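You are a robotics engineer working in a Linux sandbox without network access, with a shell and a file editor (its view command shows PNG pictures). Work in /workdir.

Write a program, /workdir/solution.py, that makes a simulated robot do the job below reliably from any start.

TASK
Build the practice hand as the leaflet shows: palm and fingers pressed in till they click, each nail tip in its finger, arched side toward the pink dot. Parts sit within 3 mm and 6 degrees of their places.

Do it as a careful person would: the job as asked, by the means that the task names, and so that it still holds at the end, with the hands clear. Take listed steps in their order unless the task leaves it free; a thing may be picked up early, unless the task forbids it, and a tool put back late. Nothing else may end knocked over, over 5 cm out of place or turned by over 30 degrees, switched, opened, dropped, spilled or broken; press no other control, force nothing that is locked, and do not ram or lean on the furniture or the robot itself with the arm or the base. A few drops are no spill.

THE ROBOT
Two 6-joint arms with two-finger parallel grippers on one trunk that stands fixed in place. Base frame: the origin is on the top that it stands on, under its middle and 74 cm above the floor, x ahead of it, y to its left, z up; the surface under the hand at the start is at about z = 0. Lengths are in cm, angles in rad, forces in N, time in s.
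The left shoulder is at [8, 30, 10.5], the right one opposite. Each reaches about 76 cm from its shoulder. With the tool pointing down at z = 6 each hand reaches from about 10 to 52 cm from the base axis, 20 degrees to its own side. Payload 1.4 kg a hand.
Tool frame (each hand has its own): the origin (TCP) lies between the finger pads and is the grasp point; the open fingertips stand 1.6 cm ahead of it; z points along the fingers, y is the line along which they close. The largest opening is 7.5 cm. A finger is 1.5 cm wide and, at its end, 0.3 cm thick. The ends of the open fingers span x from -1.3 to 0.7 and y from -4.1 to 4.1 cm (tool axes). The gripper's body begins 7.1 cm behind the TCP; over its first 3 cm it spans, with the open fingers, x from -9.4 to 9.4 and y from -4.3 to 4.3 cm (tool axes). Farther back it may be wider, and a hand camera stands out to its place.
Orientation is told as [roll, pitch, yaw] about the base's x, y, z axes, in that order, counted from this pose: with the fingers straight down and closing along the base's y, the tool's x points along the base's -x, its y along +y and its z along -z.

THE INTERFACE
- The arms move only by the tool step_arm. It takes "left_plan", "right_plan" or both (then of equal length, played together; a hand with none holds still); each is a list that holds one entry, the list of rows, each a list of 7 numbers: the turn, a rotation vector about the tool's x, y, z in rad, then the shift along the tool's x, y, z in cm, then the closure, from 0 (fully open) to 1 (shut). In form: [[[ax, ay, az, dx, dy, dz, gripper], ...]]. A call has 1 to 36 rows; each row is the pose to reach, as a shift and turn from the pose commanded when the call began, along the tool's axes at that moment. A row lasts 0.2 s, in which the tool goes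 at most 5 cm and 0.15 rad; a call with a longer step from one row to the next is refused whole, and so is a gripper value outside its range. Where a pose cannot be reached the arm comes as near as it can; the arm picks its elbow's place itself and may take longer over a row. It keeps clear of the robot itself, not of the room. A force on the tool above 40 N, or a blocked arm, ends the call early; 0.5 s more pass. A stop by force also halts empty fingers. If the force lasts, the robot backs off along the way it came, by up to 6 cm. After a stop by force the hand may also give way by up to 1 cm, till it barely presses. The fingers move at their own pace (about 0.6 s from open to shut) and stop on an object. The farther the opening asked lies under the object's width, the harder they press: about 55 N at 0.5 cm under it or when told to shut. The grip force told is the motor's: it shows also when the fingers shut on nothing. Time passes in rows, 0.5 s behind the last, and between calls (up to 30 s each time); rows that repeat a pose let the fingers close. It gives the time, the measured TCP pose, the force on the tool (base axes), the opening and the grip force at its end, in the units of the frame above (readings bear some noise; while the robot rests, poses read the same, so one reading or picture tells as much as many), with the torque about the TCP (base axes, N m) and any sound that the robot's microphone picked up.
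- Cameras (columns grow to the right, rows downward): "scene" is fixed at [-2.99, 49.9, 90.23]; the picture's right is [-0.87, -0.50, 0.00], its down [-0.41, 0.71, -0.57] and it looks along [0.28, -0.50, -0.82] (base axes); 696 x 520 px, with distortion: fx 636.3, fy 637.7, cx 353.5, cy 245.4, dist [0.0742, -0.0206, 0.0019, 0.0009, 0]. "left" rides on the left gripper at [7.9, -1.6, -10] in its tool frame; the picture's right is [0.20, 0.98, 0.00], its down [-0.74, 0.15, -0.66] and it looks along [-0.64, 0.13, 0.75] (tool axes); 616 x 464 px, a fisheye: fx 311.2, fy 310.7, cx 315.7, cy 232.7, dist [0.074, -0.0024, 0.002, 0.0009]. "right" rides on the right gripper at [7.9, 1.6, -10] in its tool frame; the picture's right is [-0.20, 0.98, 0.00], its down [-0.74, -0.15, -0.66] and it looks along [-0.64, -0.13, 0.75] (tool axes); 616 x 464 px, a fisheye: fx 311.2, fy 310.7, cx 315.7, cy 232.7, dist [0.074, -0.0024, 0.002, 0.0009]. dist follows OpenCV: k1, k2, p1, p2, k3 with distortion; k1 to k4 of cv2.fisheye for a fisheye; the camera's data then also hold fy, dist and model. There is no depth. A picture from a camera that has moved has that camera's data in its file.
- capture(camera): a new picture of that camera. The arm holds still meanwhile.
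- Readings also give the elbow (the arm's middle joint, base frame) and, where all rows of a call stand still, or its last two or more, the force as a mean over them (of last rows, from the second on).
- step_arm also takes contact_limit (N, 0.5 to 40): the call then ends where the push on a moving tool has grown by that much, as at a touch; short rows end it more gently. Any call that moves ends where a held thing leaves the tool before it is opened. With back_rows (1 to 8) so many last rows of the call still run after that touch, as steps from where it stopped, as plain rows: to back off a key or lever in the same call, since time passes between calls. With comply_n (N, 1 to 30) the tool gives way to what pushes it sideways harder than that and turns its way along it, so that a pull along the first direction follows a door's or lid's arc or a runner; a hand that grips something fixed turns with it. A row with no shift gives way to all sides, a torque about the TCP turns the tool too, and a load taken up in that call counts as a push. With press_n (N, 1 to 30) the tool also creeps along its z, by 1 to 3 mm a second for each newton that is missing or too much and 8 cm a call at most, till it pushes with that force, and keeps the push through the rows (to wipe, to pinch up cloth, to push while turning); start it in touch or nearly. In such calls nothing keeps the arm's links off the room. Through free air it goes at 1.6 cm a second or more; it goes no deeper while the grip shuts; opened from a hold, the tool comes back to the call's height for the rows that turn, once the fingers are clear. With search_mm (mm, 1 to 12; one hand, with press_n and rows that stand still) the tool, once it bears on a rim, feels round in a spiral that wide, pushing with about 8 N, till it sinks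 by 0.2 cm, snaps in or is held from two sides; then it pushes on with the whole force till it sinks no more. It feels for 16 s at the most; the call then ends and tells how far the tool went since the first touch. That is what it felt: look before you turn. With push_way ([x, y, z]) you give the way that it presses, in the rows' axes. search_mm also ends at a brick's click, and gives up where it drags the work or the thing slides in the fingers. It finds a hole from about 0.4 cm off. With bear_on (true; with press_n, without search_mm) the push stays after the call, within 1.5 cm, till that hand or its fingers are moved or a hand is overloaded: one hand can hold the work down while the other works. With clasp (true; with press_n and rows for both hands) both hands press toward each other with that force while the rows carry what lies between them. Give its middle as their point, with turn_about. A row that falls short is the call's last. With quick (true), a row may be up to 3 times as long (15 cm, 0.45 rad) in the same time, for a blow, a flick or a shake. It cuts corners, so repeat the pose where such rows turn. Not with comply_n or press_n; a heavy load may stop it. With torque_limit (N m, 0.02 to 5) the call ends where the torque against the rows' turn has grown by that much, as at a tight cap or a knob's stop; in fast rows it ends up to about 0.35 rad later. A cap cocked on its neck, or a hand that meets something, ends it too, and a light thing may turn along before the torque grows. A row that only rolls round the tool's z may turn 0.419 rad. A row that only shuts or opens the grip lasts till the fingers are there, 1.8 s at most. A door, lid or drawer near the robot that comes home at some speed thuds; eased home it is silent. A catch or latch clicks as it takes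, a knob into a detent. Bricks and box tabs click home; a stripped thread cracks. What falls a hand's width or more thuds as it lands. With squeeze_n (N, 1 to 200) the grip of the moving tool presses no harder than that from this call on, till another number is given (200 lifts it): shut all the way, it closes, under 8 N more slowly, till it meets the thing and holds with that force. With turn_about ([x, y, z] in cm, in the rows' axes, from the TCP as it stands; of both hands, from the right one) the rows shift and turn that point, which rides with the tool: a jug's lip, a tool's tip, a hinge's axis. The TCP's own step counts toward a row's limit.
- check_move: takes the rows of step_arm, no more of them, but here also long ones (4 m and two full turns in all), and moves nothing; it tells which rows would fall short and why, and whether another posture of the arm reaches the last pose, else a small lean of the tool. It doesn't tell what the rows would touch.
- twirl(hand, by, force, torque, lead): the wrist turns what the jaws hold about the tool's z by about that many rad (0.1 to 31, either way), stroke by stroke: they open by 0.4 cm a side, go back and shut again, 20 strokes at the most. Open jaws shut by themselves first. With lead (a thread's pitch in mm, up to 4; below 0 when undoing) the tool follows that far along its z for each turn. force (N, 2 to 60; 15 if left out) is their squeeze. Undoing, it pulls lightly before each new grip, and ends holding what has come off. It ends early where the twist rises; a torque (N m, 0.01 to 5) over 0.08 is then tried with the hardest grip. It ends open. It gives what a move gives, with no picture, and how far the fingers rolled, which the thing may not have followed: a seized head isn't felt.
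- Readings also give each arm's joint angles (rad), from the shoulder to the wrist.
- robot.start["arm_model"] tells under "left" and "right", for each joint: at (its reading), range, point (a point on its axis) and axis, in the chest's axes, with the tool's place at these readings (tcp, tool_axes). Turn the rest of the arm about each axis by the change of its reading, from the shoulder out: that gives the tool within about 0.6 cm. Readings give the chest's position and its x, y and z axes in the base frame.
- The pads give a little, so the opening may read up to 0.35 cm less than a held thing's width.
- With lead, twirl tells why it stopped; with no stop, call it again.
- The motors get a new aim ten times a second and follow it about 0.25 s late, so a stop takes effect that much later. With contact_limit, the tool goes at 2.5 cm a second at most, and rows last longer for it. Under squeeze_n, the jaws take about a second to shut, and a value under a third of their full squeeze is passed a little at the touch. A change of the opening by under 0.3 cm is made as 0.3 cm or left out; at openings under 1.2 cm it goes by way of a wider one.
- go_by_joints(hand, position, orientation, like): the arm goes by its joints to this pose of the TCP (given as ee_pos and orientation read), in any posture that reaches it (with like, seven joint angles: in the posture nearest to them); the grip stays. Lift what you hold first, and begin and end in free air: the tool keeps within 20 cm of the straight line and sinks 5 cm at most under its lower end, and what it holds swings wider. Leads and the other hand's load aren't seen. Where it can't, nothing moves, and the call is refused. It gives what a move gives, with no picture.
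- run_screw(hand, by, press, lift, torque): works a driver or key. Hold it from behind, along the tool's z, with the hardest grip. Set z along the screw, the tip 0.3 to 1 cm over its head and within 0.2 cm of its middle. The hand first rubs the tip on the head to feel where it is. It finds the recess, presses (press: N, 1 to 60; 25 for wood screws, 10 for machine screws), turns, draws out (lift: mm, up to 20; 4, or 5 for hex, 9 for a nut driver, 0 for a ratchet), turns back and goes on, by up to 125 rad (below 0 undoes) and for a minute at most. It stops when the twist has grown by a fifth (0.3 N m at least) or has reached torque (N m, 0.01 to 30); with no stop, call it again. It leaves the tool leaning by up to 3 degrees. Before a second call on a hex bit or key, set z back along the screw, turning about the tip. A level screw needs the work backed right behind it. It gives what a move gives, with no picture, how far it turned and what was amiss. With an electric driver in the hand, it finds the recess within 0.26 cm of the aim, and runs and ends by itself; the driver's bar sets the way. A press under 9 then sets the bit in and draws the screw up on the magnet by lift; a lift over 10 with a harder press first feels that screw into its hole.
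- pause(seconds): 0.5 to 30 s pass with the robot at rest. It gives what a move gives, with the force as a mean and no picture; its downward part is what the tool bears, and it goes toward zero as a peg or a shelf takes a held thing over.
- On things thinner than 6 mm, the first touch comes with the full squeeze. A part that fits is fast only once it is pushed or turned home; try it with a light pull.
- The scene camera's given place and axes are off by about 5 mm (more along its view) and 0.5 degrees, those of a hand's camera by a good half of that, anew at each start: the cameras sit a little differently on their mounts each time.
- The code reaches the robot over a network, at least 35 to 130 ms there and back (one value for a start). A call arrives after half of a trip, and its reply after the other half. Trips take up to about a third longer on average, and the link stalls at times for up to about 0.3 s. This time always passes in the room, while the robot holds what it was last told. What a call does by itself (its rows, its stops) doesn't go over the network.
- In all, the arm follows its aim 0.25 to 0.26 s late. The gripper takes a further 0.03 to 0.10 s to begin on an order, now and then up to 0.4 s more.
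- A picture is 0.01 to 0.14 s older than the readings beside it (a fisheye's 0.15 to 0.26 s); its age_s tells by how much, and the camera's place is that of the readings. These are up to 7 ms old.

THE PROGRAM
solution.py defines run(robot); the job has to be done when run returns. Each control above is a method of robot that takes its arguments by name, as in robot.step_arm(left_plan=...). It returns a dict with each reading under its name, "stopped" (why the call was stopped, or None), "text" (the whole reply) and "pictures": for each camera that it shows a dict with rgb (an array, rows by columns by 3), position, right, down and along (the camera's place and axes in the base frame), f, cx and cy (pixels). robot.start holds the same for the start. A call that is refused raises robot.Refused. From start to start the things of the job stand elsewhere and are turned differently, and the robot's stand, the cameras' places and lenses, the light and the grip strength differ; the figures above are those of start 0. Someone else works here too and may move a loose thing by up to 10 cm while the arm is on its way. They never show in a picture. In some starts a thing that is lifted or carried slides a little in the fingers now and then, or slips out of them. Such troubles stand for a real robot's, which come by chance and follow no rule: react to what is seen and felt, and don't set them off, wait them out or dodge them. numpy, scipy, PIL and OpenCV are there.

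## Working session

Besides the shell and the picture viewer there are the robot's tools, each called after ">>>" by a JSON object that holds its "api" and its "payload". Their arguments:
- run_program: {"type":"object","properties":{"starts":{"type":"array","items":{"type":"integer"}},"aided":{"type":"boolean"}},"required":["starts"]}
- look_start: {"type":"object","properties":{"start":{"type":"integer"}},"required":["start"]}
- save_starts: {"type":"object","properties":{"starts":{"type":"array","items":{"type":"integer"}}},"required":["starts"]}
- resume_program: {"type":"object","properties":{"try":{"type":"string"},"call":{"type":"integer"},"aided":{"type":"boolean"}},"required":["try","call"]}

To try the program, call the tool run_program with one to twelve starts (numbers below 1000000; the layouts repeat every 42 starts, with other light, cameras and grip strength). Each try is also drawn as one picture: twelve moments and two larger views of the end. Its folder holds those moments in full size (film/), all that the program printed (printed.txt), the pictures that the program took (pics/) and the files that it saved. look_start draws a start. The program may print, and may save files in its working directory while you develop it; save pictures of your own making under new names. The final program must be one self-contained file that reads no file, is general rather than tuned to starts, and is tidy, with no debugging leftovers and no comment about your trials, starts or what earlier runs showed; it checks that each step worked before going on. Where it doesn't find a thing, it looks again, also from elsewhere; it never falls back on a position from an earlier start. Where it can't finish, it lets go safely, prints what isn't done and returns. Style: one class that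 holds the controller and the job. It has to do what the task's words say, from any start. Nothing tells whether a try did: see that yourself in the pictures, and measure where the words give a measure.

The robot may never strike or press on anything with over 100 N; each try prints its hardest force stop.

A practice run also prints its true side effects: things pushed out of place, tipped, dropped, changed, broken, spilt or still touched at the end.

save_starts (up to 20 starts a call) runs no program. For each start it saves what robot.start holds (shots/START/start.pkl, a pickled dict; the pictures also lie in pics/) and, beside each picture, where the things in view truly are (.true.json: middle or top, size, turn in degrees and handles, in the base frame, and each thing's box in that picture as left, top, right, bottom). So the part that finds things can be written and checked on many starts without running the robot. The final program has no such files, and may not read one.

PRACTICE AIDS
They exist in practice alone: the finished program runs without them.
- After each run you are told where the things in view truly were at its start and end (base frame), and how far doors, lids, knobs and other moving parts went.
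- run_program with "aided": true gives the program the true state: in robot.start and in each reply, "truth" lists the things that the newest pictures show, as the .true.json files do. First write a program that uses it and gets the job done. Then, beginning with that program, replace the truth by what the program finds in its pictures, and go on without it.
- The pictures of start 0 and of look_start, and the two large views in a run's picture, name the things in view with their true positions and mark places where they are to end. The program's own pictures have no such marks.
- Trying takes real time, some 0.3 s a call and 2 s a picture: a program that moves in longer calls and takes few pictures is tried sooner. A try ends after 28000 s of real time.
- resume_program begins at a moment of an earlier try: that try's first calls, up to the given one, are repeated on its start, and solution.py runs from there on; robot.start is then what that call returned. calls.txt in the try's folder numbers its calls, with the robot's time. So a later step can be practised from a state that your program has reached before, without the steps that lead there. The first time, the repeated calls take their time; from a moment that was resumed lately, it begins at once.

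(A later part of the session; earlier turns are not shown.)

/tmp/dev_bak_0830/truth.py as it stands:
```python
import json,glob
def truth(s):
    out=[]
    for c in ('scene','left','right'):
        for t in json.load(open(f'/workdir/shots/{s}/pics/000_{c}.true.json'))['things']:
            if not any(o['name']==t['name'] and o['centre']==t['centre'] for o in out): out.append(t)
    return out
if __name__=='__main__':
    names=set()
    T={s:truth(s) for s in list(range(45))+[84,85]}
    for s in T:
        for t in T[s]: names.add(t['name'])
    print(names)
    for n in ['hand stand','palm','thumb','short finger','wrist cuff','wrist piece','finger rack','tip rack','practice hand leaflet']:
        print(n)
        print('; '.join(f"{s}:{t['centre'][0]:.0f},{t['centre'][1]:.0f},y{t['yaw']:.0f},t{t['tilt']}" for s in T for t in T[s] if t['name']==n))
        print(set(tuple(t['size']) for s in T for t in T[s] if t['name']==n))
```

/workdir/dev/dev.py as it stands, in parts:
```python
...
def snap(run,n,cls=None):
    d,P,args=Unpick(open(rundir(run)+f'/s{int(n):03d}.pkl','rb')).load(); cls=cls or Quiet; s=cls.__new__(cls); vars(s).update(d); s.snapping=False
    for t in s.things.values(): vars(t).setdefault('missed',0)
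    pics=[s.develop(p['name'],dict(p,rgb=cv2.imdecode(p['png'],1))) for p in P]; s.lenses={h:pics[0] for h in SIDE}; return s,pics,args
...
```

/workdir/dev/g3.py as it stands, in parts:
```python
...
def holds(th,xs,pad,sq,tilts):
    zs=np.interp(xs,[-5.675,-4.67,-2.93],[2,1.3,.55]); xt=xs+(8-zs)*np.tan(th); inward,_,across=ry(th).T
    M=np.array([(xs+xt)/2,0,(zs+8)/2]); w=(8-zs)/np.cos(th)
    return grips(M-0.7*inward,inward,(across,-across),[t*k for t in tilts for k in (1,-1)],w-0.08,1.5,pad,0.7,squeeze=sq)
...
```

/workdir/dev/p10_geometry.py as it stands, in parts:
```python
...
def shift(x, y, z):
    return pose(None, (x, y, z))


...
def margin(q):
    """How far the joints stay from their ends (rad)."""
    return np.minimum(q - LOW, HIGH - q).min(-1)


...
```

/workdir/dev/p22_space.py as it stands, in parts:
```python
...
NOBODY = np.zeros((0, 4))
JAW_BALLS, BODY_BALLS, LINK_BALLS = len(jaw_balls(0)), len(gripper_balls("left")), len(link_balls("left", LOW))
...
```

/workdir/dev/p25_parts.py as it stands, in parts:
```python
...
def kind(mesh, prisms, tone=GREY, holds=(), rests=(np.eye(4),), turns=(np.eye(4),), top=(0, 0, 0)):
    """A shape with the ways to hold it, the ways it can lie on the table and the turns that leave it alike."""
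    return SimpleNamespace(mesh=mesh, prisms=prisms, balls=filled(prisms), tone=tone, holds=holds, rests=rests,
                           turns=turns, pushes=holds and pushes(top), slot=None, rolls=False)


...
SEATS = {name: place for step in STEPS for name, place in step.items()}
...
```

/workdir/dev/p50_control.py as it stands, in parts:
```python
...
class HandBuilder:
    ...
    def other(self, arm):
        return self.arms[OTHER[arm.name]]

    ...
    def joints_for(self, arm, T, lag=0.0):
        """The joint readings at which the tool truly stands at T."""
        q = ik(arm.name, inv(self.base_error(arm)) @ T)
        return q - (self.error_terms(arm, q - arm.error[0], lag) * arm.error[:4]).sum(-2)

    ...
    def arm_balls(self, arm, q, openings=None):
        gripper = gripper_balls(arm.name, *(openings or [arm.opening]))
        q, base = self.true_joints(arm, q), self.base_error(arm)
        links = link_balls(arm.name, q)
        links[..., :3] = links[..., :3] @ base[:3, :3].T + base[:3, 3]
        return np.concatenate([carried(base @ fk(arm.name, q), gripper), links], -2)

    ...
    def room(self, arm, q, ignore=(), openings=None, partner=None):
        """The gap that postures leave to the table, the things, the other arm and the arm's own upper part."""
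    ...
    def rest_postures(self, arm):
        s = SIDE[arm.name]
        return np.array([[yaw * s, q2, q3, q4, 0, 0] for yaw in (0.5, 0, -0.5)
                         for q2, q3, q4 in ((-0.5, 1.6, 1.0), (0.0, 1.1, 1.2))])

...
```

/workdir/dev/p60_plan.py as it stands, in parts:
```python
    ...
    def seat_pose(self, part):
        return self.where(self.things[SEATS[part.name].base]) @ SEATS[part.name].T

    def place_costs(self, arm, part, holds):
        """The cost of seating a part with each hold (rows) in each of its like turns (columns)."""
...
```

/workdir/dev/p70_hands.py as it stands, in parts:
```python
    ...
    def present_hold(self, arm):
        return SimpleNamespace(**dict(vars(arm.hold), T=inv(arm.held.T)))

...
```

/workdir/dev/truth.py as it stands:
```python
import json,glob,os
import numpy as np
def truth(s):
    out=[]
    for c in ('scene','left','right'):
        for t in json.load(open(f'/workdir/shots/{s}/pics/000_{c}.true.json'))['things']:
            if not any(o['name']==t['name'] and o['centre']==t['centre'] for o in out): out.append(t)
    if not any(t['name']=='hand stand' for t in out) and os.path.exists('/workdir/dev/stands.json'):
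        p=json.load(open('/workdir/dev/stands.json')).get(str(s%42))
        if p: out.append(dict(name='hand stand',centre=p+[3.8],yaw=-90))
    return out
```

View /workdir/runs/039_start200/film.png

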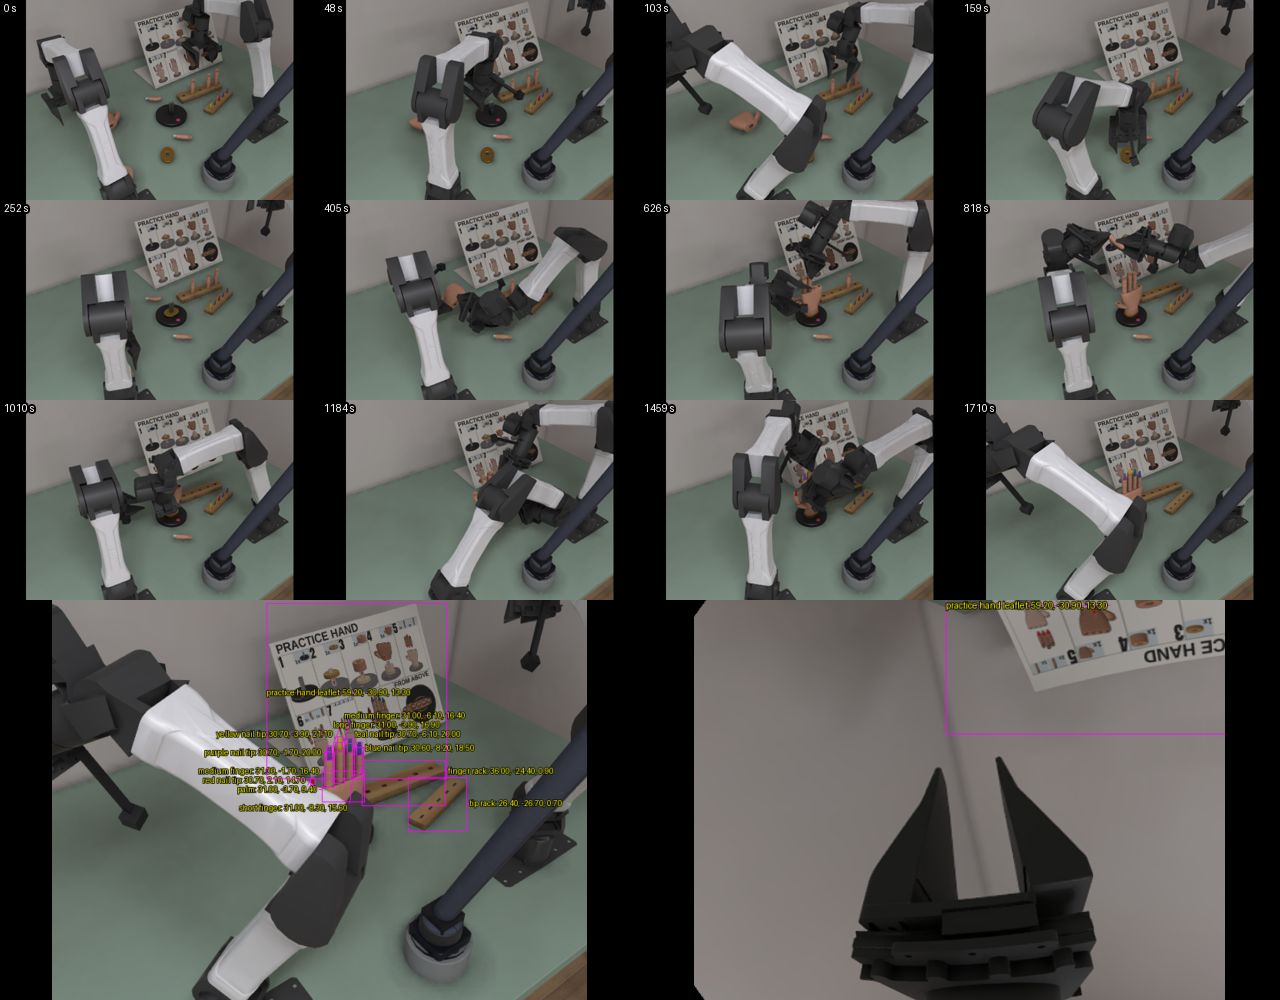

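```bash
cd /workdir/dev; grep -h "TRUE.*nail" ../runs/037*/log.txt | awk '{printf "%s:%s ", $2,$4} NR%5==0{print ""}'; echo; grep -h "TRUTH" ../runs/038*/log.txt | awk '{printf "%s:%s/%s ", substr($2,1,3),$4,substr($6,1,1)} NR%8==0{print ""}'; echo; cat seg.sh bl.sh; sed -n 62,72p p22_space.py
```

```text
red:0,-1,1/-1 purple:0,0,1/1 yellow:0,0,1/2 teal:-0,0,1/-2 blue:0,0,1/2 
red:0,0,1/2 purple:-0,0,1/-2 yellow:0,0,1/-2 teal:0,0,1/1 blue:0,0,1/0 
red:0,1,1/2 purple:0,1,1/0 yellow:0,0,1/-1 teal:-0,0,1/1 blue:0,0,1/-2 
red:0,0,1/2 purple:0,0,1/3 yellow:0,0,1/-1 teal:-0,0,1/-1 blue:0,0,1/-2 
red:0,0,1/0 purple:0,-1,1/2 yellow:0,0,1/1 teal:0,0,1/-3 blue:0,0,1/-2 
red:0,0,1/0 purple:0,0,1/1 yellow:-0,0,1/-2 teal:-0,0,1/-3 blue:0,0,1/-2 
red:0,0,1/-1 purple:-0,0,1/1 yellow:0,0,1/0 teal:0,0,1/0 blue:0,0,1/-3 
red:-0,1,1/-3 purple:-1,0,1/3 yellow:-0,0,1/-1 teal:-1,0,1/-3 blue:0,-0,1/0 
red:0,0,1/1 purple:0,0,1/1 yellow:0,0,1/0 teal:-0,0,1/-2 blue:0,-1,1/0 
red:0,1,1/0 purple:0,1,1/0 yellow:0,0,1/-4 teal:0,0,1/-3 blue:-1,-2,1/-1 

red:0,0,1/-4/0/T pur:0,-1,1/1/5/F pur:-1,0,1/-3/0/T yel:-0,-1,1/-2/6/F yel:-1,0,1/-4/0/T tea:-0,0,1/-1/0/T blu:-5,-2,5/0/20/F red:-0,-1,1/1/0/T 
red:0,0,1/0/0/T pur:0,0,1/-4/0/T yel:0,-1,1/-1/5/F yel:0,0,1/1/0/T tea:-0,0,1/-3/0/T blu:0,-1,1/2/5/F blu:0,0,1/2/0/T red:0,0,1/0/0/T 
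pur:0,0,1/-4/0/T yel:0,0,1/1/0/T tea:-0,0,1/-3/0/T blu:0,0,1/2/0/T red:0,-2,1/2/6/F red:0,0,1/4/0/T pur:-0,-1,1/1/5/F pur:-0,0,1/-1/0/T 
yel:0,-1,1/-2/5/F yel:0,0,1/-1/0/T tea:0,-1,1/1/5/F tea:0,0,1/-1/0/T blu:0,0,1/2/0/T red:0,0,1/4/0/T pur:-0,0,1/-1/0/T yel:0,0,1/-1/0/T 
tea:0,0,1/-1/0/T blu:0,0,1/2/0/T red:0,-2,1/2/5/F red:0,-1,1/0/0/T pur:-0,0,1/6/0/T yel:0,0,1/0/0/T tea:0,-1,1/-2/5/F tea:0,0,1/-1/0/T 
blu:0,0,1/3/0/T red:0,-1,1/0/0/T pur:-0,0,1/6/0/T yel:0,0,1/0/0/T tea:0,0,1/-3/0/T blu:0,0,1/3/0/T red:-0,0,1/0/0/T 
#!/bin/bash
# seg.sh run_startK from_checkpoint [lines]
sed -E 's/ [lr]:[a-z ]{3,4}[0-9]+\/[0-9]+//g' /workdir/runs/$1/log.txt | awk -v a="== checkpoint $2" 'index($0,a)==1{f=1} f' | sed -E 's/ +/ /g; s/close_in miss/ci/; s/ strain / s/' | awk '{ if ($1=="look" || $1=="ci") printf "%s;", $0; else print $0 }' | head -${3:-60} | cut -c1-${W:-260}
sort -n /tmp/b0.txt /tmp/b1.txt | sed -E 's/ [a-z]{2}:[lr][01]\.[0-9]( |$)/ /g;s/ [a-z]{2}:[lr][01]\.[0-9]( |$)/ /g; s/ (pa|th|sh):H,[lr][01]\.[0-9]( |$)/ /g; s/ (pa|th|sh):H,[lr][01]\.[0-9]( |$)/ /g;s/ [a-z]{2}:[lr][01]\.[0-9]( |$)/ /g' | cut -c1-300
    fork = elbow + 4.5 * along + 3.8 * np.cross(along, side)
    centres = ([upper + (elbow - upper) * t for t in (0, 0.2, 0.4, 0.6, 0.8, 1)] + [fork - 3.2 * side, fork + 3.2 * side]
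               + [crook + (pitch - crook) * t for t in (0.05, 0.25, 0.45, 0.65, 0.83, 1)]
               + [wrist + 5.5 * axes[..., 4, :], (pitch + wrist) / 2 + 4 * axes[..., 4, :]])
    radii = [5.3, 4.5, 4, 4, 4.5, 5.4, 4.8, 4.8, 4.5, 4.2, 4.2, 4, 4, 4.6, 4.3, 3.3]
    centres = np.stack(centres, -2)
    return np.concatenate([centres, np.broadcast_to(np.c_[radii], centres.shape[:-1] + (1,))], -1)


def gap_to_prisms(balls, prisms, far=6.0):
    """The least gap for each set of balls, told exactly where it is under `far`."""
```

```bash
cd /workdir/runs; grep -n "slipped out" 03[2-9]*/log.txt | cut -c1-140; echo; grep -c "" 03[2-8]*/log.txt | wc -l; grep -h "left the tool" 03[2-9]*/log.txt | cut -c1-250
```

```text
032_start4/log.txt:112:palm: the palm slipped out of the left hand
032_start7/log.txt:77:palm: the palm slipped out of the left hand
034_start101/log.txt:81:palm: the palm slipped out of the left hand
034_start102/log.txt:73:palm: the palm slipped out of the left hand
034_start104/log.txt:80:palm: the palm slipped out of the right hand
034_start92/log.txt:103:palm: the palm slipped out of the left hand
035_start92/log.txt:23:R A (60,) 6.55 [6.56 6.51] ( -2.5 -22.6   0.7|-4.9 -0.3 -26.6) the palm slipped out of the left hand
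038_start107/log.txt:357:purple nail: the purple nail slipped out of the left hand
038_start107/log.txt:386:purple nail: the purple nail slipped out of the right hand
038_start97/log.txt:61:wrist piece: the wrist piece slipped out of the left hand
038_start97/log.txt:296:purple nail: the purple nail slipped out of the left hand

49
      ! 260 step_arm stopped in row 7 (left hand): the held thing left the tool; the commanded pose is now the measured one {'stopped in row 7 (left hand)': 'the held thing left the tool; the commanded pose is now the measured one'}
      ! 190 step_arm stopped in row 5 (left hand): the held thing left the tool; the commanded pose is now the measured one {'stopped in row 5 (left hand)': 'the held thing left the tool; the commanded pose is now the measured one'}
      ! 198 step_arm stopped in row 6 (left hand): the held thing left the tool; the commanded pose is now the measured one {'stopped in row 6 (left hand)': 'the held thing left the tool; the commanded pose is now the measured one'}
      ! 174 step_arm stopped in row 5 (left hand): the held thing left the tool; the commanded pose is now the measured one {'stopped in row 5 (left hand)': 'the held thing left the tool; the commanded pose is now the measured one'}
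      ! 198 step_arm stopped in row 7 (right hand): the held thing left the tool; the commanded pose is now the measured one {'stopped in row 7 (right hand)': 'the held thing left the tool; the commanded pose is now the measured one'}
      ! 236 step_arm stopped in row 19 (left hand): the held thing left the tool; the commanded pose is now the measured one {'heard': 'thud', 'stopped in row 19 (left hand)': 'the held thing left the tool; the commanded pose is now the measured one'
      ! 617 step_arm stopped in row 5 (left hand): the held thing left the tool; the commanded pose is now the measured one {'heard': 'thud', 'stopped in row 5 (left hand)': 'the held thing left the tool; the commanded pose is now the measured one'}
      ! 65 step_arm stopped in row 9 (left hand): the held thing left the tool; the commanded pose is now the measured one {'stopped in row 9 (left hand)': 'the held thing left the tool; the commanded pose is now the measured one'}
      ! 403 step_arm stopped in row 4 (left hand): the held thing left the tool; the commanded pose is now the measured one {'stopped in row 4 (left hand)': 'the held thing left the tool; the commanded pose is now the measured one'}
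      ! 797 step_arm stopped in row 5 (left hand): the held thing left the tool; the commanded pose is now the measured one {'stopped in row 5 (left hand)': 'the held thing left the tool; the commanded pose is now the measured one'}
      ! 803 step_arm stopped in row 2 (right hand): the held thing left the tool; the commanded pose is now the measured one {'stopped in row 2 (right hand)': 'the held thing left the tool; the commanded pose is now the measured one'}
      ! 821 step_arm stopped in row 4 (right hand): the held thing left the tool; the commanded pose is now the measured one {'stopped in row 4 (right hand)': 'the held thing left the tool; the commanded pose is now the measured one'}
      ! 843 step_arm stopped in row 4 (right hand): the held thing left the tool; the commanded pose is now the measured one {'stopped in row 4 (right hand)': 'the held thing left the tool; the commanded pose is now the measured one'}
      ! 136 step_arm stopped in row 5 (left hand): the held thing left the tool; the commanded pose is now the measured one {'stopped in row 5 (left hand)': 'the held thing left the tool; the commanded pose is now the measured one'}
      ! 595 step_arm stopped in row 17 (left hand): the held thing left the tool; the commanded pose is now the measured one {'heard': 'thud, thud', 'stopped in row 17 (left hand)': 'the held thing left the tool; the commanded pose is now the measure
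```

```bash
cd /workdir/dev; W=220 ./seg.sh 038_start97 red 30; echo ======; W=200 ./seg.sh 038_start107 red 40
```

```text
== checkpoint red nail: call 578 t=1098
 TRUE red nail -0,0,1/0/0 stand [36.0, 25.0] -90.0
pick purple nail left 4.4 tool z [ 0. 0.643 -0.766] y [-1. 0. 0.]
 look 123 tip ra q0.83 try0 s4; ci 2.2 [-2.691 -4.334 -3.232]; ci 2.2 [2.038 0.178 1.127]; ci 0 [-1.603 0.603 -0.207]; grasp width 0.82 1.0
 look 124 purple q0.75 try0 s3;held 1.2 False
 ! 595 step_arm stopped in row 17 (left hand): the held thing left the tool; the commanded pose is now the measured one {'heard': 'thud, thud', 'stopped in row 17 (left hand)': 'the held thing left the tool; the commande
purple nail: the purple nail slipped out of the left hand
 search 125 
 search 126 
 search 127 
 search 128 
 search 129 
 search 130 
 search 131 
 search 132 
 search 133 
 search 134 
 search 135 
 search 136 
 search 137 
 search 138 
 search 139 
 search 140 
 search 141 
 search 142 
 search 143 
 search 144 
 search 145 
 search 146 
 search 147 
======
== checkpoint red nail: call 540 t=1049
 TRUE red nail -0,-1,1/1/0 stand [36.1, 14.9] -89.0
pick purple nail right 8.8 tool z [-0.342 0. -0.94 ] y [ 0. -1. 0.]
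 look 110 tip ra q0.83 try0 s1; ci 2.2 [-0.752 -0.382 -0.178]; ci 0 [ 0.447 -0.075 0.125]; grasp width 0.18 0.32
held inf 8.7
 look 111 purple q0.74 try0 s8; ci 2.2 [ 1.472 -0.107 -0.708]; ci 0 [-0.172 -1.039 0.594]; grasp width 0.18 0.32
 look 112 purple q0.69 try0 s2;held inf 4.8
 look 113 purple q0.77 try0 s5; ci 2.2 [-1.136 -0.604 0.286]; ci 0 [-0.176 0.418 0.563]; grasp width 0.15 0.32
 look 114 purple q0.76 try0 s1;held inf 8.7
 look 115 purple q0.72 try0 s5; ci 2.2 [-0.166 0.161 -0.843]; ci 0 [-2.823 2.535 -0.13 ]; ci 0 [ 0.839 -1.571 -0.107]; ci 0 [0.287 0.123 1.14 ]; grasp width 0.21 0.32
 look 116 purple q0.69 try0 s1;held inf 4.8
 look 117 purple q0.68 try0 s2; ci 2.2 [ 0.051 0.224 -1.575]; ci 0 [ 0.832 0.506 -0.027]; grasp width 0.24 0.32
 look 118 purple q0.72 try0 s1;held inf 8.7
 look 119 purple q0.72 try0 s3; ci 2.2 [-1.829 1.271 0.162]; ci 0 [ 2.016 -0.361 -0.507]; ci 0 [ 0.653 -0.133 1.363]; grasp width 0.21 0.32
 look 120 purple q0.69 try4a s1;held inf 4.8
 look 121 purple q0.70 try0 s1; ci 2.2 [-1.349 -0.122 0.033]; ci 0 [ 1.7 0.05 -1.359]; ci 0 [-0.215 0.048 1.748]; grasp width 0.24 0.32
 look 122 purple q0.73 try0 s1;held inf 8.7
 look 123 purple q0.75 try0 s1; ci 2.2 [ 0.45 1.308 -2.108]; ci 0 [ 0.649 -0.45 -0.641]; grasp width 0.21 0.32
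 look 124 purple q0.70 try0 s1;held inf 4.8
 look 125 purple q0.70 try0 s2; ci 2.2 [ 0.086 0.823 -0.508]; ci 0 [ 0.445 -0.694 -0.176]; grasp width 0.24 0.32
 look 126 purple q0.73 try0 s1;held 2.5 False
 look 127 purple q0.76 try0 s20; look 128 purple q0.77 try2n s14; peck 0 miss ( -1.5 0.9 -1.9|-0.1 0.1 -0.2) off ( -1.9 -1.8 0.4| 0.5 4.1 0.9)
 look 129 purple q0.74 try2n s28; peck 1 miss ( 0.8 0.0 22.9| 2.1 2.3 0.1) off ( 1.3 -0.5 14.7| 2.6 4.4 1.2)
purple nail: the purple nail doesn't go into its place
held inf 9.9
 look 130 purple q0.53 try8a s8; ci 2.2 [ 1.471 -0.441 0.479]; ci 0 [-2.038 -1.04 -0.18 ]; ci 0 [ 1.797 0.571 -0.304]; grasp width 0.0 0.32
purple nail: the jaws didn't close on the purple nail
held inf 9.9
 look 131 purple q0.52 try8 s2; ci 2.2 [ 1.481 -0.899 0.238]; ci 0 [-0.377 0.489 0.332]; grasp width 0.0 0.32
purple nail: the jaws didn't close on the purple nail
held inf 9.9
 look 132 purple q0.52 try8 s3; ci 2.2 [-0.76 -0.394 -0.276]; ci 0 [0.482 1.044 0.168]; grasp width 0.03 0.32
purple nail: the jaws didn't close on the purple nail
held inf 9.9
 look 133 purple q0.58 try8 s5; ci 2.2 [-0.485 -1.117 0.252]; ci 0 [0.792 1.093 0.935]; grasp width 0.09 0.32
purple nail: the purple nail slipped out of the left hand
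 ! 760 step_arm None {'heard': 'thud'}
 look 134 purple q0.02 try8 s7;purple nail: the purple nail doesn't show in its place
 search 135 
 search 136 
```

```bash
cd /workdir/runs; grep -l "left the tool" 03[2-9]*/log.txt; cd ../dev; W=330 ./seg.sh 038_start97 cuff 14; grep -n -B8 -A3 "! 617" ../runs/03*/log.txt | cut -c1-200 | head -30; sed -n 130,138p ../runs/038_start97/calls.txt | cut -c1-200
```

```text
032_start4/log.txt
032_start7/log.txt
034_start101/log.txt
034_start102/log.txt
034_start104/log.txt
034_start92/log.txt
034_start93/log.txt
035_start92/log.txt
037_start87/log.txt
038_start106/log.txt
038_start107/log.txt
038_start97/log.txt
== checkpoint cuff: call 117 t=212
 TRUE cuff 0,0,0/0/0 stand [36.0, 25.0] -90.0
 search 38 wrist+2.5/82,2.4/82
 look 39 wrist q0.82 try0 s1;pick wrist piece left 0.8 tool z [-0.259 0. -0.966] y [ 0. -1. 0.]
 look 40 wrist q0.81 try0 s5; ci 2.2 [-0.404 -0.121 -0.162]; ci 0 [-0.157 1.384 -0.908]; grasp width 3.89 4.02
 look 41 wrist q0.81 try0 s1;held 0.6 False
 ! 136 step_arm stopped in row 5 (left hand): the held thing left the tool; the commanded pose is now the measured one {'stopped in row 5 (left hand)': 'the held thing left the tool; the commanded pose is now the measured one'}
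wrist piece: the wrist piece slipped out of the left hand
 search 42 wrist+2.5/81,2.5/81 palm+2.4/100,2.2/79 thumb+2.5/100,1.5/40 short+2.4/100,1.5/39
 search 43 wrist+2.5/82,2.5/82
 look 44 wrist q0.82 try0 s0;pick wrist piece left 0.8 tool z [ 0.259 0. -0.966] y [0. 1. 0.]
 look 45 wrist q0.81 try0 s3; ci 2.2 [-0.226 0.979 0.002]; ci 0 [ 0.938 0.812 -1.391]; grasp width 3.89 4.02
 look 46 wrist q0.79 try0 s1;held 0.6 False
 look 47 wrist q0.78 try0 s17; look 48 wrist q0.76 try0 s8; peck 0 miss ( -0.3 -0.0 -0.9|-0.2 0.4 0.4) off ( -0.7 -0.4 3.0|-0.2 0.5 0.2)
../runs/034_start93/log.txt-286-      search 119 red n+2.1/74,2.1/74
../runs/034_start93/log.txt-287-      look 120 red na q0.74 try0 strain 3 l:red 80/84
../runs/034_start93/log.txt-288-pick red nail left 8.3 tool z [0. 1. 0.] y [1. 0. 0.]
../runs/034_start93/log.txt-289-      look 121 red na q0.72 try0 strain 1 l:red 78/78
../runs/034_start93/log.txt-290-   close_in miss 2.2 [0.023 0.464 0.611]
../runs/034_start93/log.txt-291-   close_in miss 0 [-0.069 -0.089 -1.671]
../runs/034_start93/log.txt-292-   close_in miss 0 [ 0.91   0.902 -1.391]
../runs/034_start93/log.txt-293-   close_in miss 0 [-1.113 -0.257 -1.376]
../runs/034_start93/log.txt:294:      ! 617 step_arm stopped in row 5 (left hand): the held thing left the tool; the commanded pose is now the measured one {'heard': 'thud', 'stopped in row 5 (left ha
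../runs/034_start93/log.txt-295-   grasp width 0.0 1.2
../runs/034_start93/log.txt-296-red nail: the jaws didn't close on the red nail
../runs/034_start93/log.txt-297-      search 122 
130 244.6 s step_arm
131 245.8 s step_arm
132 248.2 s step_arm
133 250.1 s step_arm
134 251.3 s pause
135 251.3 s capture
136 253.6 s step_arm
137 254.3 s go_by_joints
138 255.5 s step_arm
```

```bash
cd /workdir/runs; for r in 032 033 034 035 036 037 038; do echo -n "$r: "; ls -d ${r}_* | sed 's/.*start//' | tr '\n' ' '; echo; done; grep -n -B6 -A2 "left the tool" 037_start87/log.txt 038_start106/log.txt | cut -c1-170; grep -h -o "try[0-9]*[na]* strain [0-9]*" 037*/log.txt | sed 's/ strain.*//' | sort | uniq -c
```

```text
032: 0 1 13 19 27 4 5 7 
033: 11 14 36 43 46 47 49 55 
034: 100 101 102 104 86 87 90 92 93 94 96 99 
035: 101 102 104 92 
036: 86 
037: 105 109 112 118 125 86 87 89 92 93 
038: 106 107 108 110 113 97 
037_start87/log.txt-188-      look 83 thumb q0.76 try0 strain 8 r:thum76/130 l:thum79/123
037_start87/log.txt-189-held inf 6.8
037_start87/log.txt-190-      look 84 thumb q0.72 try0 strain 0 r:thum76/133
037_start87/log.txt-191-      look 85 thumb q0.72 try0 strain 1 l:thum74/87 r:thum74/135
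037_start87/log.txt-192-   close_in miss 2.2 [0.733 0.753 0.206]
037_start87/log.txt-193-   close_in miss 0 [-0.105  0.29   0.655]
037_start87/log.txt:194:      ! 403 step_arm stopped in row 4 (left hand): the held thing left the tool; the commanded pose is now the measured one {'stopped in row 4 (le
037_start87/log.txt-195-   grasp width 0.62 0.72
037_start87/log.txt-196-      look 86 thumb q0.72 try0 strain 3 l:thum68/60 r:thum78/132
--
038_start106/log.txt-376-   peck 0 miss (  0.9  -0.6  -2.4| 0.2  0.4  0.0) off (  0.3  -2.9   1.2|-0.3  0.2  1.0)
038_start106/log.txt-377-      look 150 teal n q0.70 try8a strain 8 l:palm82/114 l:inde78/185 l:midd80/179 l:ring78/209 l:thum74/146 l:shor77/211 l:yell84/52 l:teal82/43 
038_start106/log.txt-378-   peck 1 miss (  0.3   0.7  -0.8|-0.3  0.0 -0.4) off (  0.5  -0.3  -7.8|-2.0 -0.0  0.0)
038_start106/log.txt-379-      look 151 teal n q0.70 try8 strain 34 l:palm82/111 l:inde80/188 l:midd79/176 l:ring80/216 l:thum76/152 l:shor78/216 l:yell84/46 l:teal82/40 
038_start106/log.txt-380-   down (  0.2   0.2  -0.2|-0.1 -0.2  0.8)
038_start106/log.txt-381-   provoke
038_start106/log.txt:382:      ! 797 step_arm stopped in row 5 (left hand): the held thing left the tool; the commanded pose is now the measured one {'stopped in row 5 (l
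038_start106/log.txt-383-      look 152 teal n q0.74 try2n strain 14 l:palm84/96 l:inde78/155 l:midd80/158 l:ring79/165 l:thum72/114 l:shor76/170 l:yell84/47 l:teal84/46 
038_start106/log.txt-384-   released (  0.1  -0.3  -0.1| 0.0  0.0  1.5) []
   1024 try0
      4 try1
      1 try26
     10 try2n
      9 try3
      4 try4a
    145 try8
     18 try8a
     11 try8n
```

```bash
cd /workdir/dev; cat > e1.py <<'E'
from dev import *
for n in (112,114,118):
    s,pics,args=snap('038_start107',n); part=s.things['purple nail']; arm=part.parent; hold=s.present_hold(arm)
    place,seat=SEATS[part.name],s.seat_pose(part); held=hold.T[None]
    way = [1.5 * place.aside + 2.3 * Z, 0.6 * place.aside + 1.2 * Z, -0.3 * Y, (0.3 - 2.5 * place.lean) * Y]
    tools = seat @ np.stack([held, held @ shift(0, 0, -1.5), held @ shift(0, 0, -3.5)]+ [shift(*point + place.depth * Z) @ held for point in way], 1)
    q=s.joints_for(arm,tools)[0]; other=s.other(arm)
    parked = s.arm_balls(other, s.rest_postures(other)[0])[-LINK_BALLS:] + [0, 0, 0, 1.0]
    print(n,arm.name,hold.T[:3,2],hold.T[:3,1],'\n margin',margin(q),'\n room',s.room(arm,q,[part],[hold.opening,hold.width],parked),'\n nobody',s.room(arm,q,[part],[hold.opening,hold.width],NOBODY))
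E
python e1.py
```

```text
112 left [0.257 0.008 0.967] [-0.    -1.     0.009] 
 margin [-1.532 -1.507 -1.479 -1.533 -1.543 -1.535 -1.544] 
 room [-12.067 -13.518 -15.453  -8.861  -9.965 -11.166 -11.167] 
 nobody [-12.067 -13.518 -15.453  -8.861  -9.965 -11.166 -11.167]
114 right [-0.82  -0.002 -0.572] [ 0.003 -1.    -0.   ] 
 margin [0.276 0.295 0.309 0.095 0.133 0.224 0.2  ] 
 room [0.34  0.398 1.296 3.    2.086 1.124 1.13 ] 
 nobody [0.34  0.398 1.296 3.    2.086 1.124 1.13 ]
118 right [-0.821 -0.004 -0.571] [ 0.005 -1.     0.001] 
 margin [0.288 0.306 0.319 0.113 0.15  0.238 0.213] 
 room [0.245 0.288 1.243 3.    1.997 1.013 1.02 ] 
 nobody [0.245 0.288 1.243 3.    1.997 1.013 1.02 ]
```

```bash
cd /workdir/dev; cat > e1.py <<'E'
from dev import *
for n in (114,115,118,119):
    s,pics,args=snap('038_start107',n); part=s.things['purple nail']; arm=part.parent; hold=s.present_hold(arm)
    place,seat=SEATS[part.name],s.seat_pose(part); held=hold.T[None]
    way = [1.5 * place.aside + 2.3 * Z, 0.6 * place.aside + 1.2 * Z, -0.3 * Y, (0.3 - 2.5 * place.lean) * Y]
    tools = seat @ np.stack([held, held @ shift(0, 0, -1.5), held @ shift(0, 0, -3.5)]+ [shift(*point + place.depth * Z) @ held for point in way], 1)
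    q=s.joints_for(arm,tools)[0]; other=s.other(arm)
    print(n,arm.name,hold.T[:3,2],hold.T[:3,3],s.place_costs(arm,part,[hold]),'\n margin',margin(q),'\n nobody',s.room(arm,q,[part],[hold.opening,hold.width],NOBODY))
    best=np.argsort(s.place_costs(arm,part,part.kind.holds).min(1))[:3]; print([(part.kind.holds[i].T[:3,2],part.kind.holds[i].T[:3,3]) for i in best])
E
python e1.py
```

```text
114 right [-0.82  -0.002 -0.572] [0.611 0.001 3.835] [[1.894]] 
 margin [0.276 0.295 0.309 0.095 0.133 0.224 0.2  ] 
 nobody [0.34  0.398 1.296 3.    2.086 1.124 1.13 ]
[(array([-0.819,  0.   , -0.574]), array([0.668, 0.   , 3.853])), (array([-0.866,  0.   , -0.5  ]), array([0.711, 0.   , 3.778])), (array([ 0.   ,  0.985, -0.174]), array([ 0.   , -0.728,  3.283]))]
115 right [-0.795  0.017 -0.607] [ 0.623 -0.016  3.82 ] [[inf]] 
 margin [ 0.173  0.19   0.201 -0.082 -0.017  0.108  0.077] 
 nobody [0.329 0.345 1.358 3.    2.007 1.043 1.073]
[(array([-0.819,  0.   , -0.574]), array([0.668, 0.   , 3.853])), (array([-0.866,  0.   , -0.5  ]), array([0.711, 0.   , 3.778])), (array([ 0.   ,  0.985, -0.174]), array([ 0.   , -0.728,  3.283]))]
118 right [-0.821 -0.004 -0.571] [0.717 0.004 3.786] [[2.007]] 
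 margin [0.288 0.306 0.319 0.113 0.15  0.238 0.213] 
 nobody [0.245 0.288 1.243 3.    1.997 1.013 1.02 ]
[(array([-0.819,  0.   , -0.574]), array([0.668, 0.   , 3.853])), (array([-0.866,  0.   , -0.5  ]), array([0.711, 0.   , 3.778])), (array([ 0.   ,  0.985, -0.174]), array([ 0.   , -0.728,  3.283]))]
119 right [-0.797  0.039 -0.603] [ 0.678 -0.095  3.87 ] [[inf]] 
 margin [0.24  0.259 0.273 0.031 0.08  0.183 0.157] 
 nobody [0.365 0.334 1.419 3.    2.024 1.049 1.069]
[(array([-0.819,  0.   , -0.574]), array([0.668, 0.   , 3.853])), (array([-0.866,  0.   , -0.5  ]), array([0.711, 0.   , 3.778])), (array([ 0.   ,  0.985, -0.174]), array([ 0.   , -0.728,  3.283]))]
```

```bash
cd /workdir/runs; grep -n -B3 -A3 "would meet" 03[4-8]*/log.txt | sed -E 's/ [lr]:[a-z ]{3,4}[0-9]+\/[0-9]+//g' | cut -c1-230 | grep -v "close_in\|^--" | head -50
```

```text
034_start86/log.txt-68-      look 43 palm q0.80 try0 strain 3
034_start86/log.txt:71:      ! 176 step_arm None {'left hand out of reach, approached as far as the arm can': "row 2 (row 2: the arm would meet the robot's body; short by 0.5 cm and 0.017 rad)"}
034_start86/log.txt:73:      ! 179 step_arm None {'left hand out of reach, approached as far as the arm can': "row 2 (row 2: the arm would meet the robot's body; short by 0.4 cm and 0.017 rad)"}
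034_start86/log.txt:75:      ! 182 step_arm None {'left hand out of reach, approached as far as the arm can': "row 15 (row 15: the arm would meet the robot's body; short by 0.6 cm and 0.0 rad)"}
034_start86/log.txt:77:      ! 185 step_arm None {'left hand out of reach, approached as far as the arm can': "row 15 (row 15: the arm would meet the robot's body; short by 0.6 cm and 0.0 rad)"}
034_start86/log.txt-79-palm: the jaws don't get to the palm
034_start86/log.txt-80-pick palm right 3.9 tool z [ 0.17  -0.985 -0.034] y [0.199 0.    0.98 ]
034_start86/log.txt:81:      ! 191 step_arm None {'right hand out of reach, approached as far as the arm can': "row 35 (row 35: the arm would meet the robot's body; short by 0.5 cm and 0.017 rad)"}
034_start86/log.txt-82-palm: the right arm was stopped: None
034_start86/log.txt-83-pick palm left 4.4 tool z [ 0. -1. -0.] y [0.199 0.    0.98 ]
034_start86/log.txt-84-      look 44 palm q0.80 try0 strain 2
034_start86/log.txt:86:      ! 200 step_arm None {'left hand out of reach, approached as far as the arm can': "row 1 (row 1: the arm would meet the robot's body; short by 0.4 cm and 0.0 rad)"}
034_start86/log.txt:88:      ! 203 step_arm None {'left hand out of reach, approached as far as the arm can': "row 1 (row 1: the arm would meet the robot's body; short by 0.6 cm and 0.017 rad)"}
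034_start86/log.txt:90:      ! 206 step_arm None {'left hand out of reach, approached as far as the arm can': "row 1 (row 1: the arm would meet the robot's body; short by 0.6 cm and 0.017 rad)"}
034_start86/log.txt:92:      ! 209 step_arm None {'left hand out of reach, approached as far as the arm can': "row 1 (row 1: the arm would meet the robot's body; short by 0.7 cm and 0.017 rad)"}
034_start86/log.txt-94-palm: the jaws don't get to the palm
034_start86/log.txt-95-pick palm left 4.5 tool z [ 0.63  -0.766 -0.128] y [0.199 0.    0.98 ]
034_start86/log.txt-96-      look 45 palm q0.79 try0 strain 1
034_start86/log.txt:98:      ! 218 step_arm None {'left hand out of reach, approached as far as the arm can': "row 18 (row 18: the arm would meet the robot's body; short by 0.5 cm and 0.0 rad)"}
034_start86/log.txt:100:      ! 221 step_arm None {'left hand out of reach, approached as far as the arm can': "row 17 (row 17: the arm would meet the robot's body; short by 0.5 cm and 0.0 rad)"}
034_start86/log.txt:102:      ! 224 step_arm None {'left hand out of reach, approached as far as the arm can': "row 15 (row 15: the arm would meet the robot's body; short by 0.3 cm and 0.0 rad)"}
034_start86/log.txt:104:      ! 227 step_arm None {'left hand out of reach, approached as far as the arm can': "row 16 (row 16: the arm would meet the robot's body; short by 0.6 cm and 0.0 rad)"}
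034_start86/log.txt-106-palm: the jaws don't get to the palm
034_start86/log.txt-107-pick palm right 5.7 tool z [ 0.17  -0.985 -0.034] y [0.199 0.    0.98 ]
034_start86/log.txt:108:      ! 232 step_arm None {'right hand out of reach, approached as far as the arm can': "row 34 (row 34: the arm would meet the robot's body; short by 0.7 cm and 0.017 rad)"}
034_start86/log.txt-109-palm: the right arm was stopped: None
034_start86/log.txt-110-pick palm left 5.9 tool z [ 0. -1. -0.] y [0.199 0.    0.98 ]
034_start86/log.txt:111:      ! 236 step_arm None {'left hand out of reach, approached as far as the arm can': "row 31 (row 31: the arm would meet the robot's body; short by 0.3 cm and 0.035 rad)"}
034_start86/log.txt-112-palm: the left arm was stopped: None
034_start86/log.txt-113-pick palm left 6.1 tool z [ 0.63  -0.766 -0.128] y [0.199 0.    0.98 ]
034_start86/log.txt-114-      look 46 palm q0.78 try0 strain 1
034_start86/log.txt:117:      ! 246 step_arm None {'left hand out of reach, approached as far as the arm can': "row 18 (row 18: the arm would meet the robot's body; short by 0.4 cm and 0.0 rad)"}
034_start86/log.txt:119:      ! 249 step_arm None {'left hand out of reach, approached as far as the arm can': "row 16 (row 16: the arm would meet the robot's body; short by 0.4 cm and 0.0 rad)"}
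034_start86/log.txt:121:      ! 252 step_arm None {'left hand out of reach, approached as far as the arm can': "row 15 (row 15: the arm would meet the robot's body; short by 0.4 cm and 0.0 rad)"}
034_start86/log.txt-123-palm: the jaws don't get to the palm
034_start86/log.txt-124-pick palm right 7.3 tool z [ 0.17  -0.985 -0.034] y [0.199 0.    0.98 ]
034_start86/log.txt:125:      ! 257 step_arm None {'right hand out of reach, approached as far as the arm can': "row 33 (row 33: the arm would meet the robot's body; short by 0.4 cm and 0.017 rad)"}
034_start86/log.txt-126-palm: the right arm was stopped: None
034_start86/log.txt-127-pick palm left 7.6 tool z [ 0.63  -0.766 -0.128] y [0.199 0.    0.98 ]
034_start86/log.txt-128-      look 47 palm q0.78 try0 strain 0
034_start86/log.txt:130:      ! 267 step_arm None {'left hand out of reach, approached as far as the arm can': "row 18 (row 18: the arm would meet the robot's body; short by 0.4 cm and 0.0 rad)"}
034_start86/log.txt:132:      ! 270 step_arm None {'left hand out of reach, approached as far as the arm can': "row 17 (row 17: the arm would meet the robot's body; short by 0.7 cm and 0.0 rad)"}
034_start86/log.txt:134:      ! 273 step_arm None {'left hand out of reach, approached as far as the arm can': "row 17 (row 17: the arm would meet the robot's body; short by 0.6 cm and 0.0 rad)"}
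034_start86/log.txt:136:      ! 276 step_arm None {'left hand out of reach, approached as far as the arm can': "row 16 (row 16: the arm would meet the robot's body; short by 0.6 cm and 0.0 rad)"}
034_start86/log.txt-138-palm: the jaws don't get to the palm
034_start86/log.txt-139-pick palm left 7.8 tool z [ 0. -1. -0.] y [0.199 0.    0.98 ]
034_start86/log.txt-140-      look 48 palm q0.80 try0 strain 1
034_start86/log.txt:141:      ! 283 step_arm None {'left hand out of reach, approached as far as the arm can': "row 9 (row 9: the arm would meet the robot's body; short by 0.4 cm and 0.017 rad)"}
034_start86/log.txt:143:      ! 286 step_arm None {'left hand out of reach, approached as far as the arm can': "row 2 (row 2: the arm would meet the robot's body; short by 0.4 cm and 0.0 rad)"}
034_start86/log.txt:145:      ! 289 step_arm None {'left hand out of reach, approached as far as the arm can': "row 1 (row 1: the arm would meet the robot's body; short by 0.3 cm and 0.0 rad)"}
```

```bash
cd /workdir/runs; grep -n -B2 -A2 "would meet" 03[5-8]*/log.txt | sed -E 's/ [lr]:[a-z ]{3,4}[0-9]+\/[0-9]+//g; s/hand out of reach, approached as far as the arm can//' | cut -c1-190 | grep -v "^--" | head -36; grep -n "would meet" 03[5-8]*/log.txt | cut -d: -f1 | uniq -c
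```

```text
036_start86/log.txt:1:T left hand would fall short: row 17, 18, 19, 20, 21, 22, 23, 24, 25, 26 (row 17: the arm would meet the robot's body; short by 0.8 cm and 0.0 rad; no clear posture rea
036_start86/log.txt-2-T every row is in reach
036_start86/log.txt-3-T every row is in reach
037_start89/log.txt-34-      look 31 cuff q0.80 try0 strain 7
037_start89/log.txt-35-   close_in miss 2.2 [-0.353  0.598  0.124]
037_start89/log.txt:36:      ! 98 step_arm None {'left ': "row 2 (row 2: the arm would meet the robot's body; short by 0.3 cm and 0.0 rad)"}
037_start89/log.txt-37-   close_in miss 0 [ -0.083   1.009 -20.548]
037_start89/log.txt:38:      ! 101 step_arm None {'left ': "row 3 (row 3: the arm would meet the robot's body; short by 1.0 cm and 0.035 rad)"}
037_start89/log.txt-39-   close_in miss 0 [ -0.402   1.235 -21.087]
037_start89/log.txt:40:      ! 104 step_arm None {'left ': "row 1 (row 1: the arm would meet the robot's body; short by 0.5 cm and 0.017 rad)"}
037_start89/log.txt-41-   close_in miss 0 [ -0.506   0.945 -20.964]
037_start89/log.txt:42:      ! 107 step_arm None {'left ': "row 1 (row 1: the arm would meet the robot's body; short by 0.5 cm and 0.0 rad)"}
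037_start89/log.txt-43-   close_in miss 0 [ -0.319   0.705 -21.225]
037_start89/log.txt-44-cuff: the jaws don't get to the cuff
037_start89/log.txt-47-   close_in miss 2.2 [ 0.54  -0.446  0.272]
037_start89/log.txt-48-   close_in miss 0 [ 0.238  0.566 -1.632]
037_start89/log.txt:49:      ! 118 step_arm None {'left ': "row 1 (row 1: the arm would meet the robot's body; short by 0.7 cm and 0.017 rad)"}
037_start89/log.txt-50-   close_in miss 0 [-0.114 -2.054 -5.826]
037_start89/log.txt:51:      ! 121 step_arm None {'left ': "row 2 (row 2: the arm would meet the robot's body; short by 0.9 cm and 0.017 rad)"}
037_start89/log.txt-52-   close_in miss 0 [ -0.753  -0.564 -11.955]
037_start89/log.txt:53:      ! 124 step_arm None {'left ': "row 2 (row 2: the arm would meet the robot's body; short by 0.8 cm and 0.017 rad)"}
037_start89/log.txt-54-   close_in miss 0 [ -0.982  -0.64  -14.391]
037_start89/log.txt-55-cuff: the jaws don't get to the cuff
038_start106/log.txt-358-   TRUE yellow nail -1,0,1/-4/0 stand [31.0, 0.0] -90.0
038_start106/log.txt-359-pick teal nail right 2.2 tool z [-0.574  0.    -0.819] y [ 0. -1.  0.]
038_start106/log.txt:360:      ! 753 step_arm None {'right ': "row 10 (row 10: the arm would meet the robot's body; short by 0.3 cm and 0.0 rad)"}
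038_start106/log.txt-361-teal nail: the right arm was stopped: None
038_start106/log.txt-362-pick teal nail right 3.1 tool z [-0.819  0.    -0.574] y [ 0. -1.  0.]
038_start106/log.txt:363:      ! 756 step_arm None {'right ': "row 11 (row 11: the arm would meet the robot's body; short by 0.5 cm and 0.035 rad)"}
038_start106/log.txt:364:      ! 758 step_arm None {'right ': "row 1 (row 1: the arm would meet the robot's body; short by 0.3 cm and 0.035 rad)"}
038_start106/log.txt-365-teal nail: the right arm was stopped: None
038_start106/log.txt-366-pick teal nail left 4.9 tool z [ 0.     0.766 -0.643] y [-1.  0.  0.]
038_start110/log.txt-355-   TRUE yellow nail 0,0,1/-1/0 stand [36.0, 5.0] -90.0
038_start110/log.txt-356-pick teal nail right 2.2 tool z [-0.819  0.    -0.574] y [ 0. -1.  0.]
038_start110/log.txt:357:      ! 729 step_arm None {'right ': "row 13 (row 13: the arm would meet the robot's body; short by 0.9 cm and 0.017 rad)"}
038_start110/log.txt-358-teal nail: the right arm was stopped: None
      1 036_start86/log.txt
      7 037_start89/log.txt
      3 038_start106/log.txt
      1 038_start110/log.txt
```

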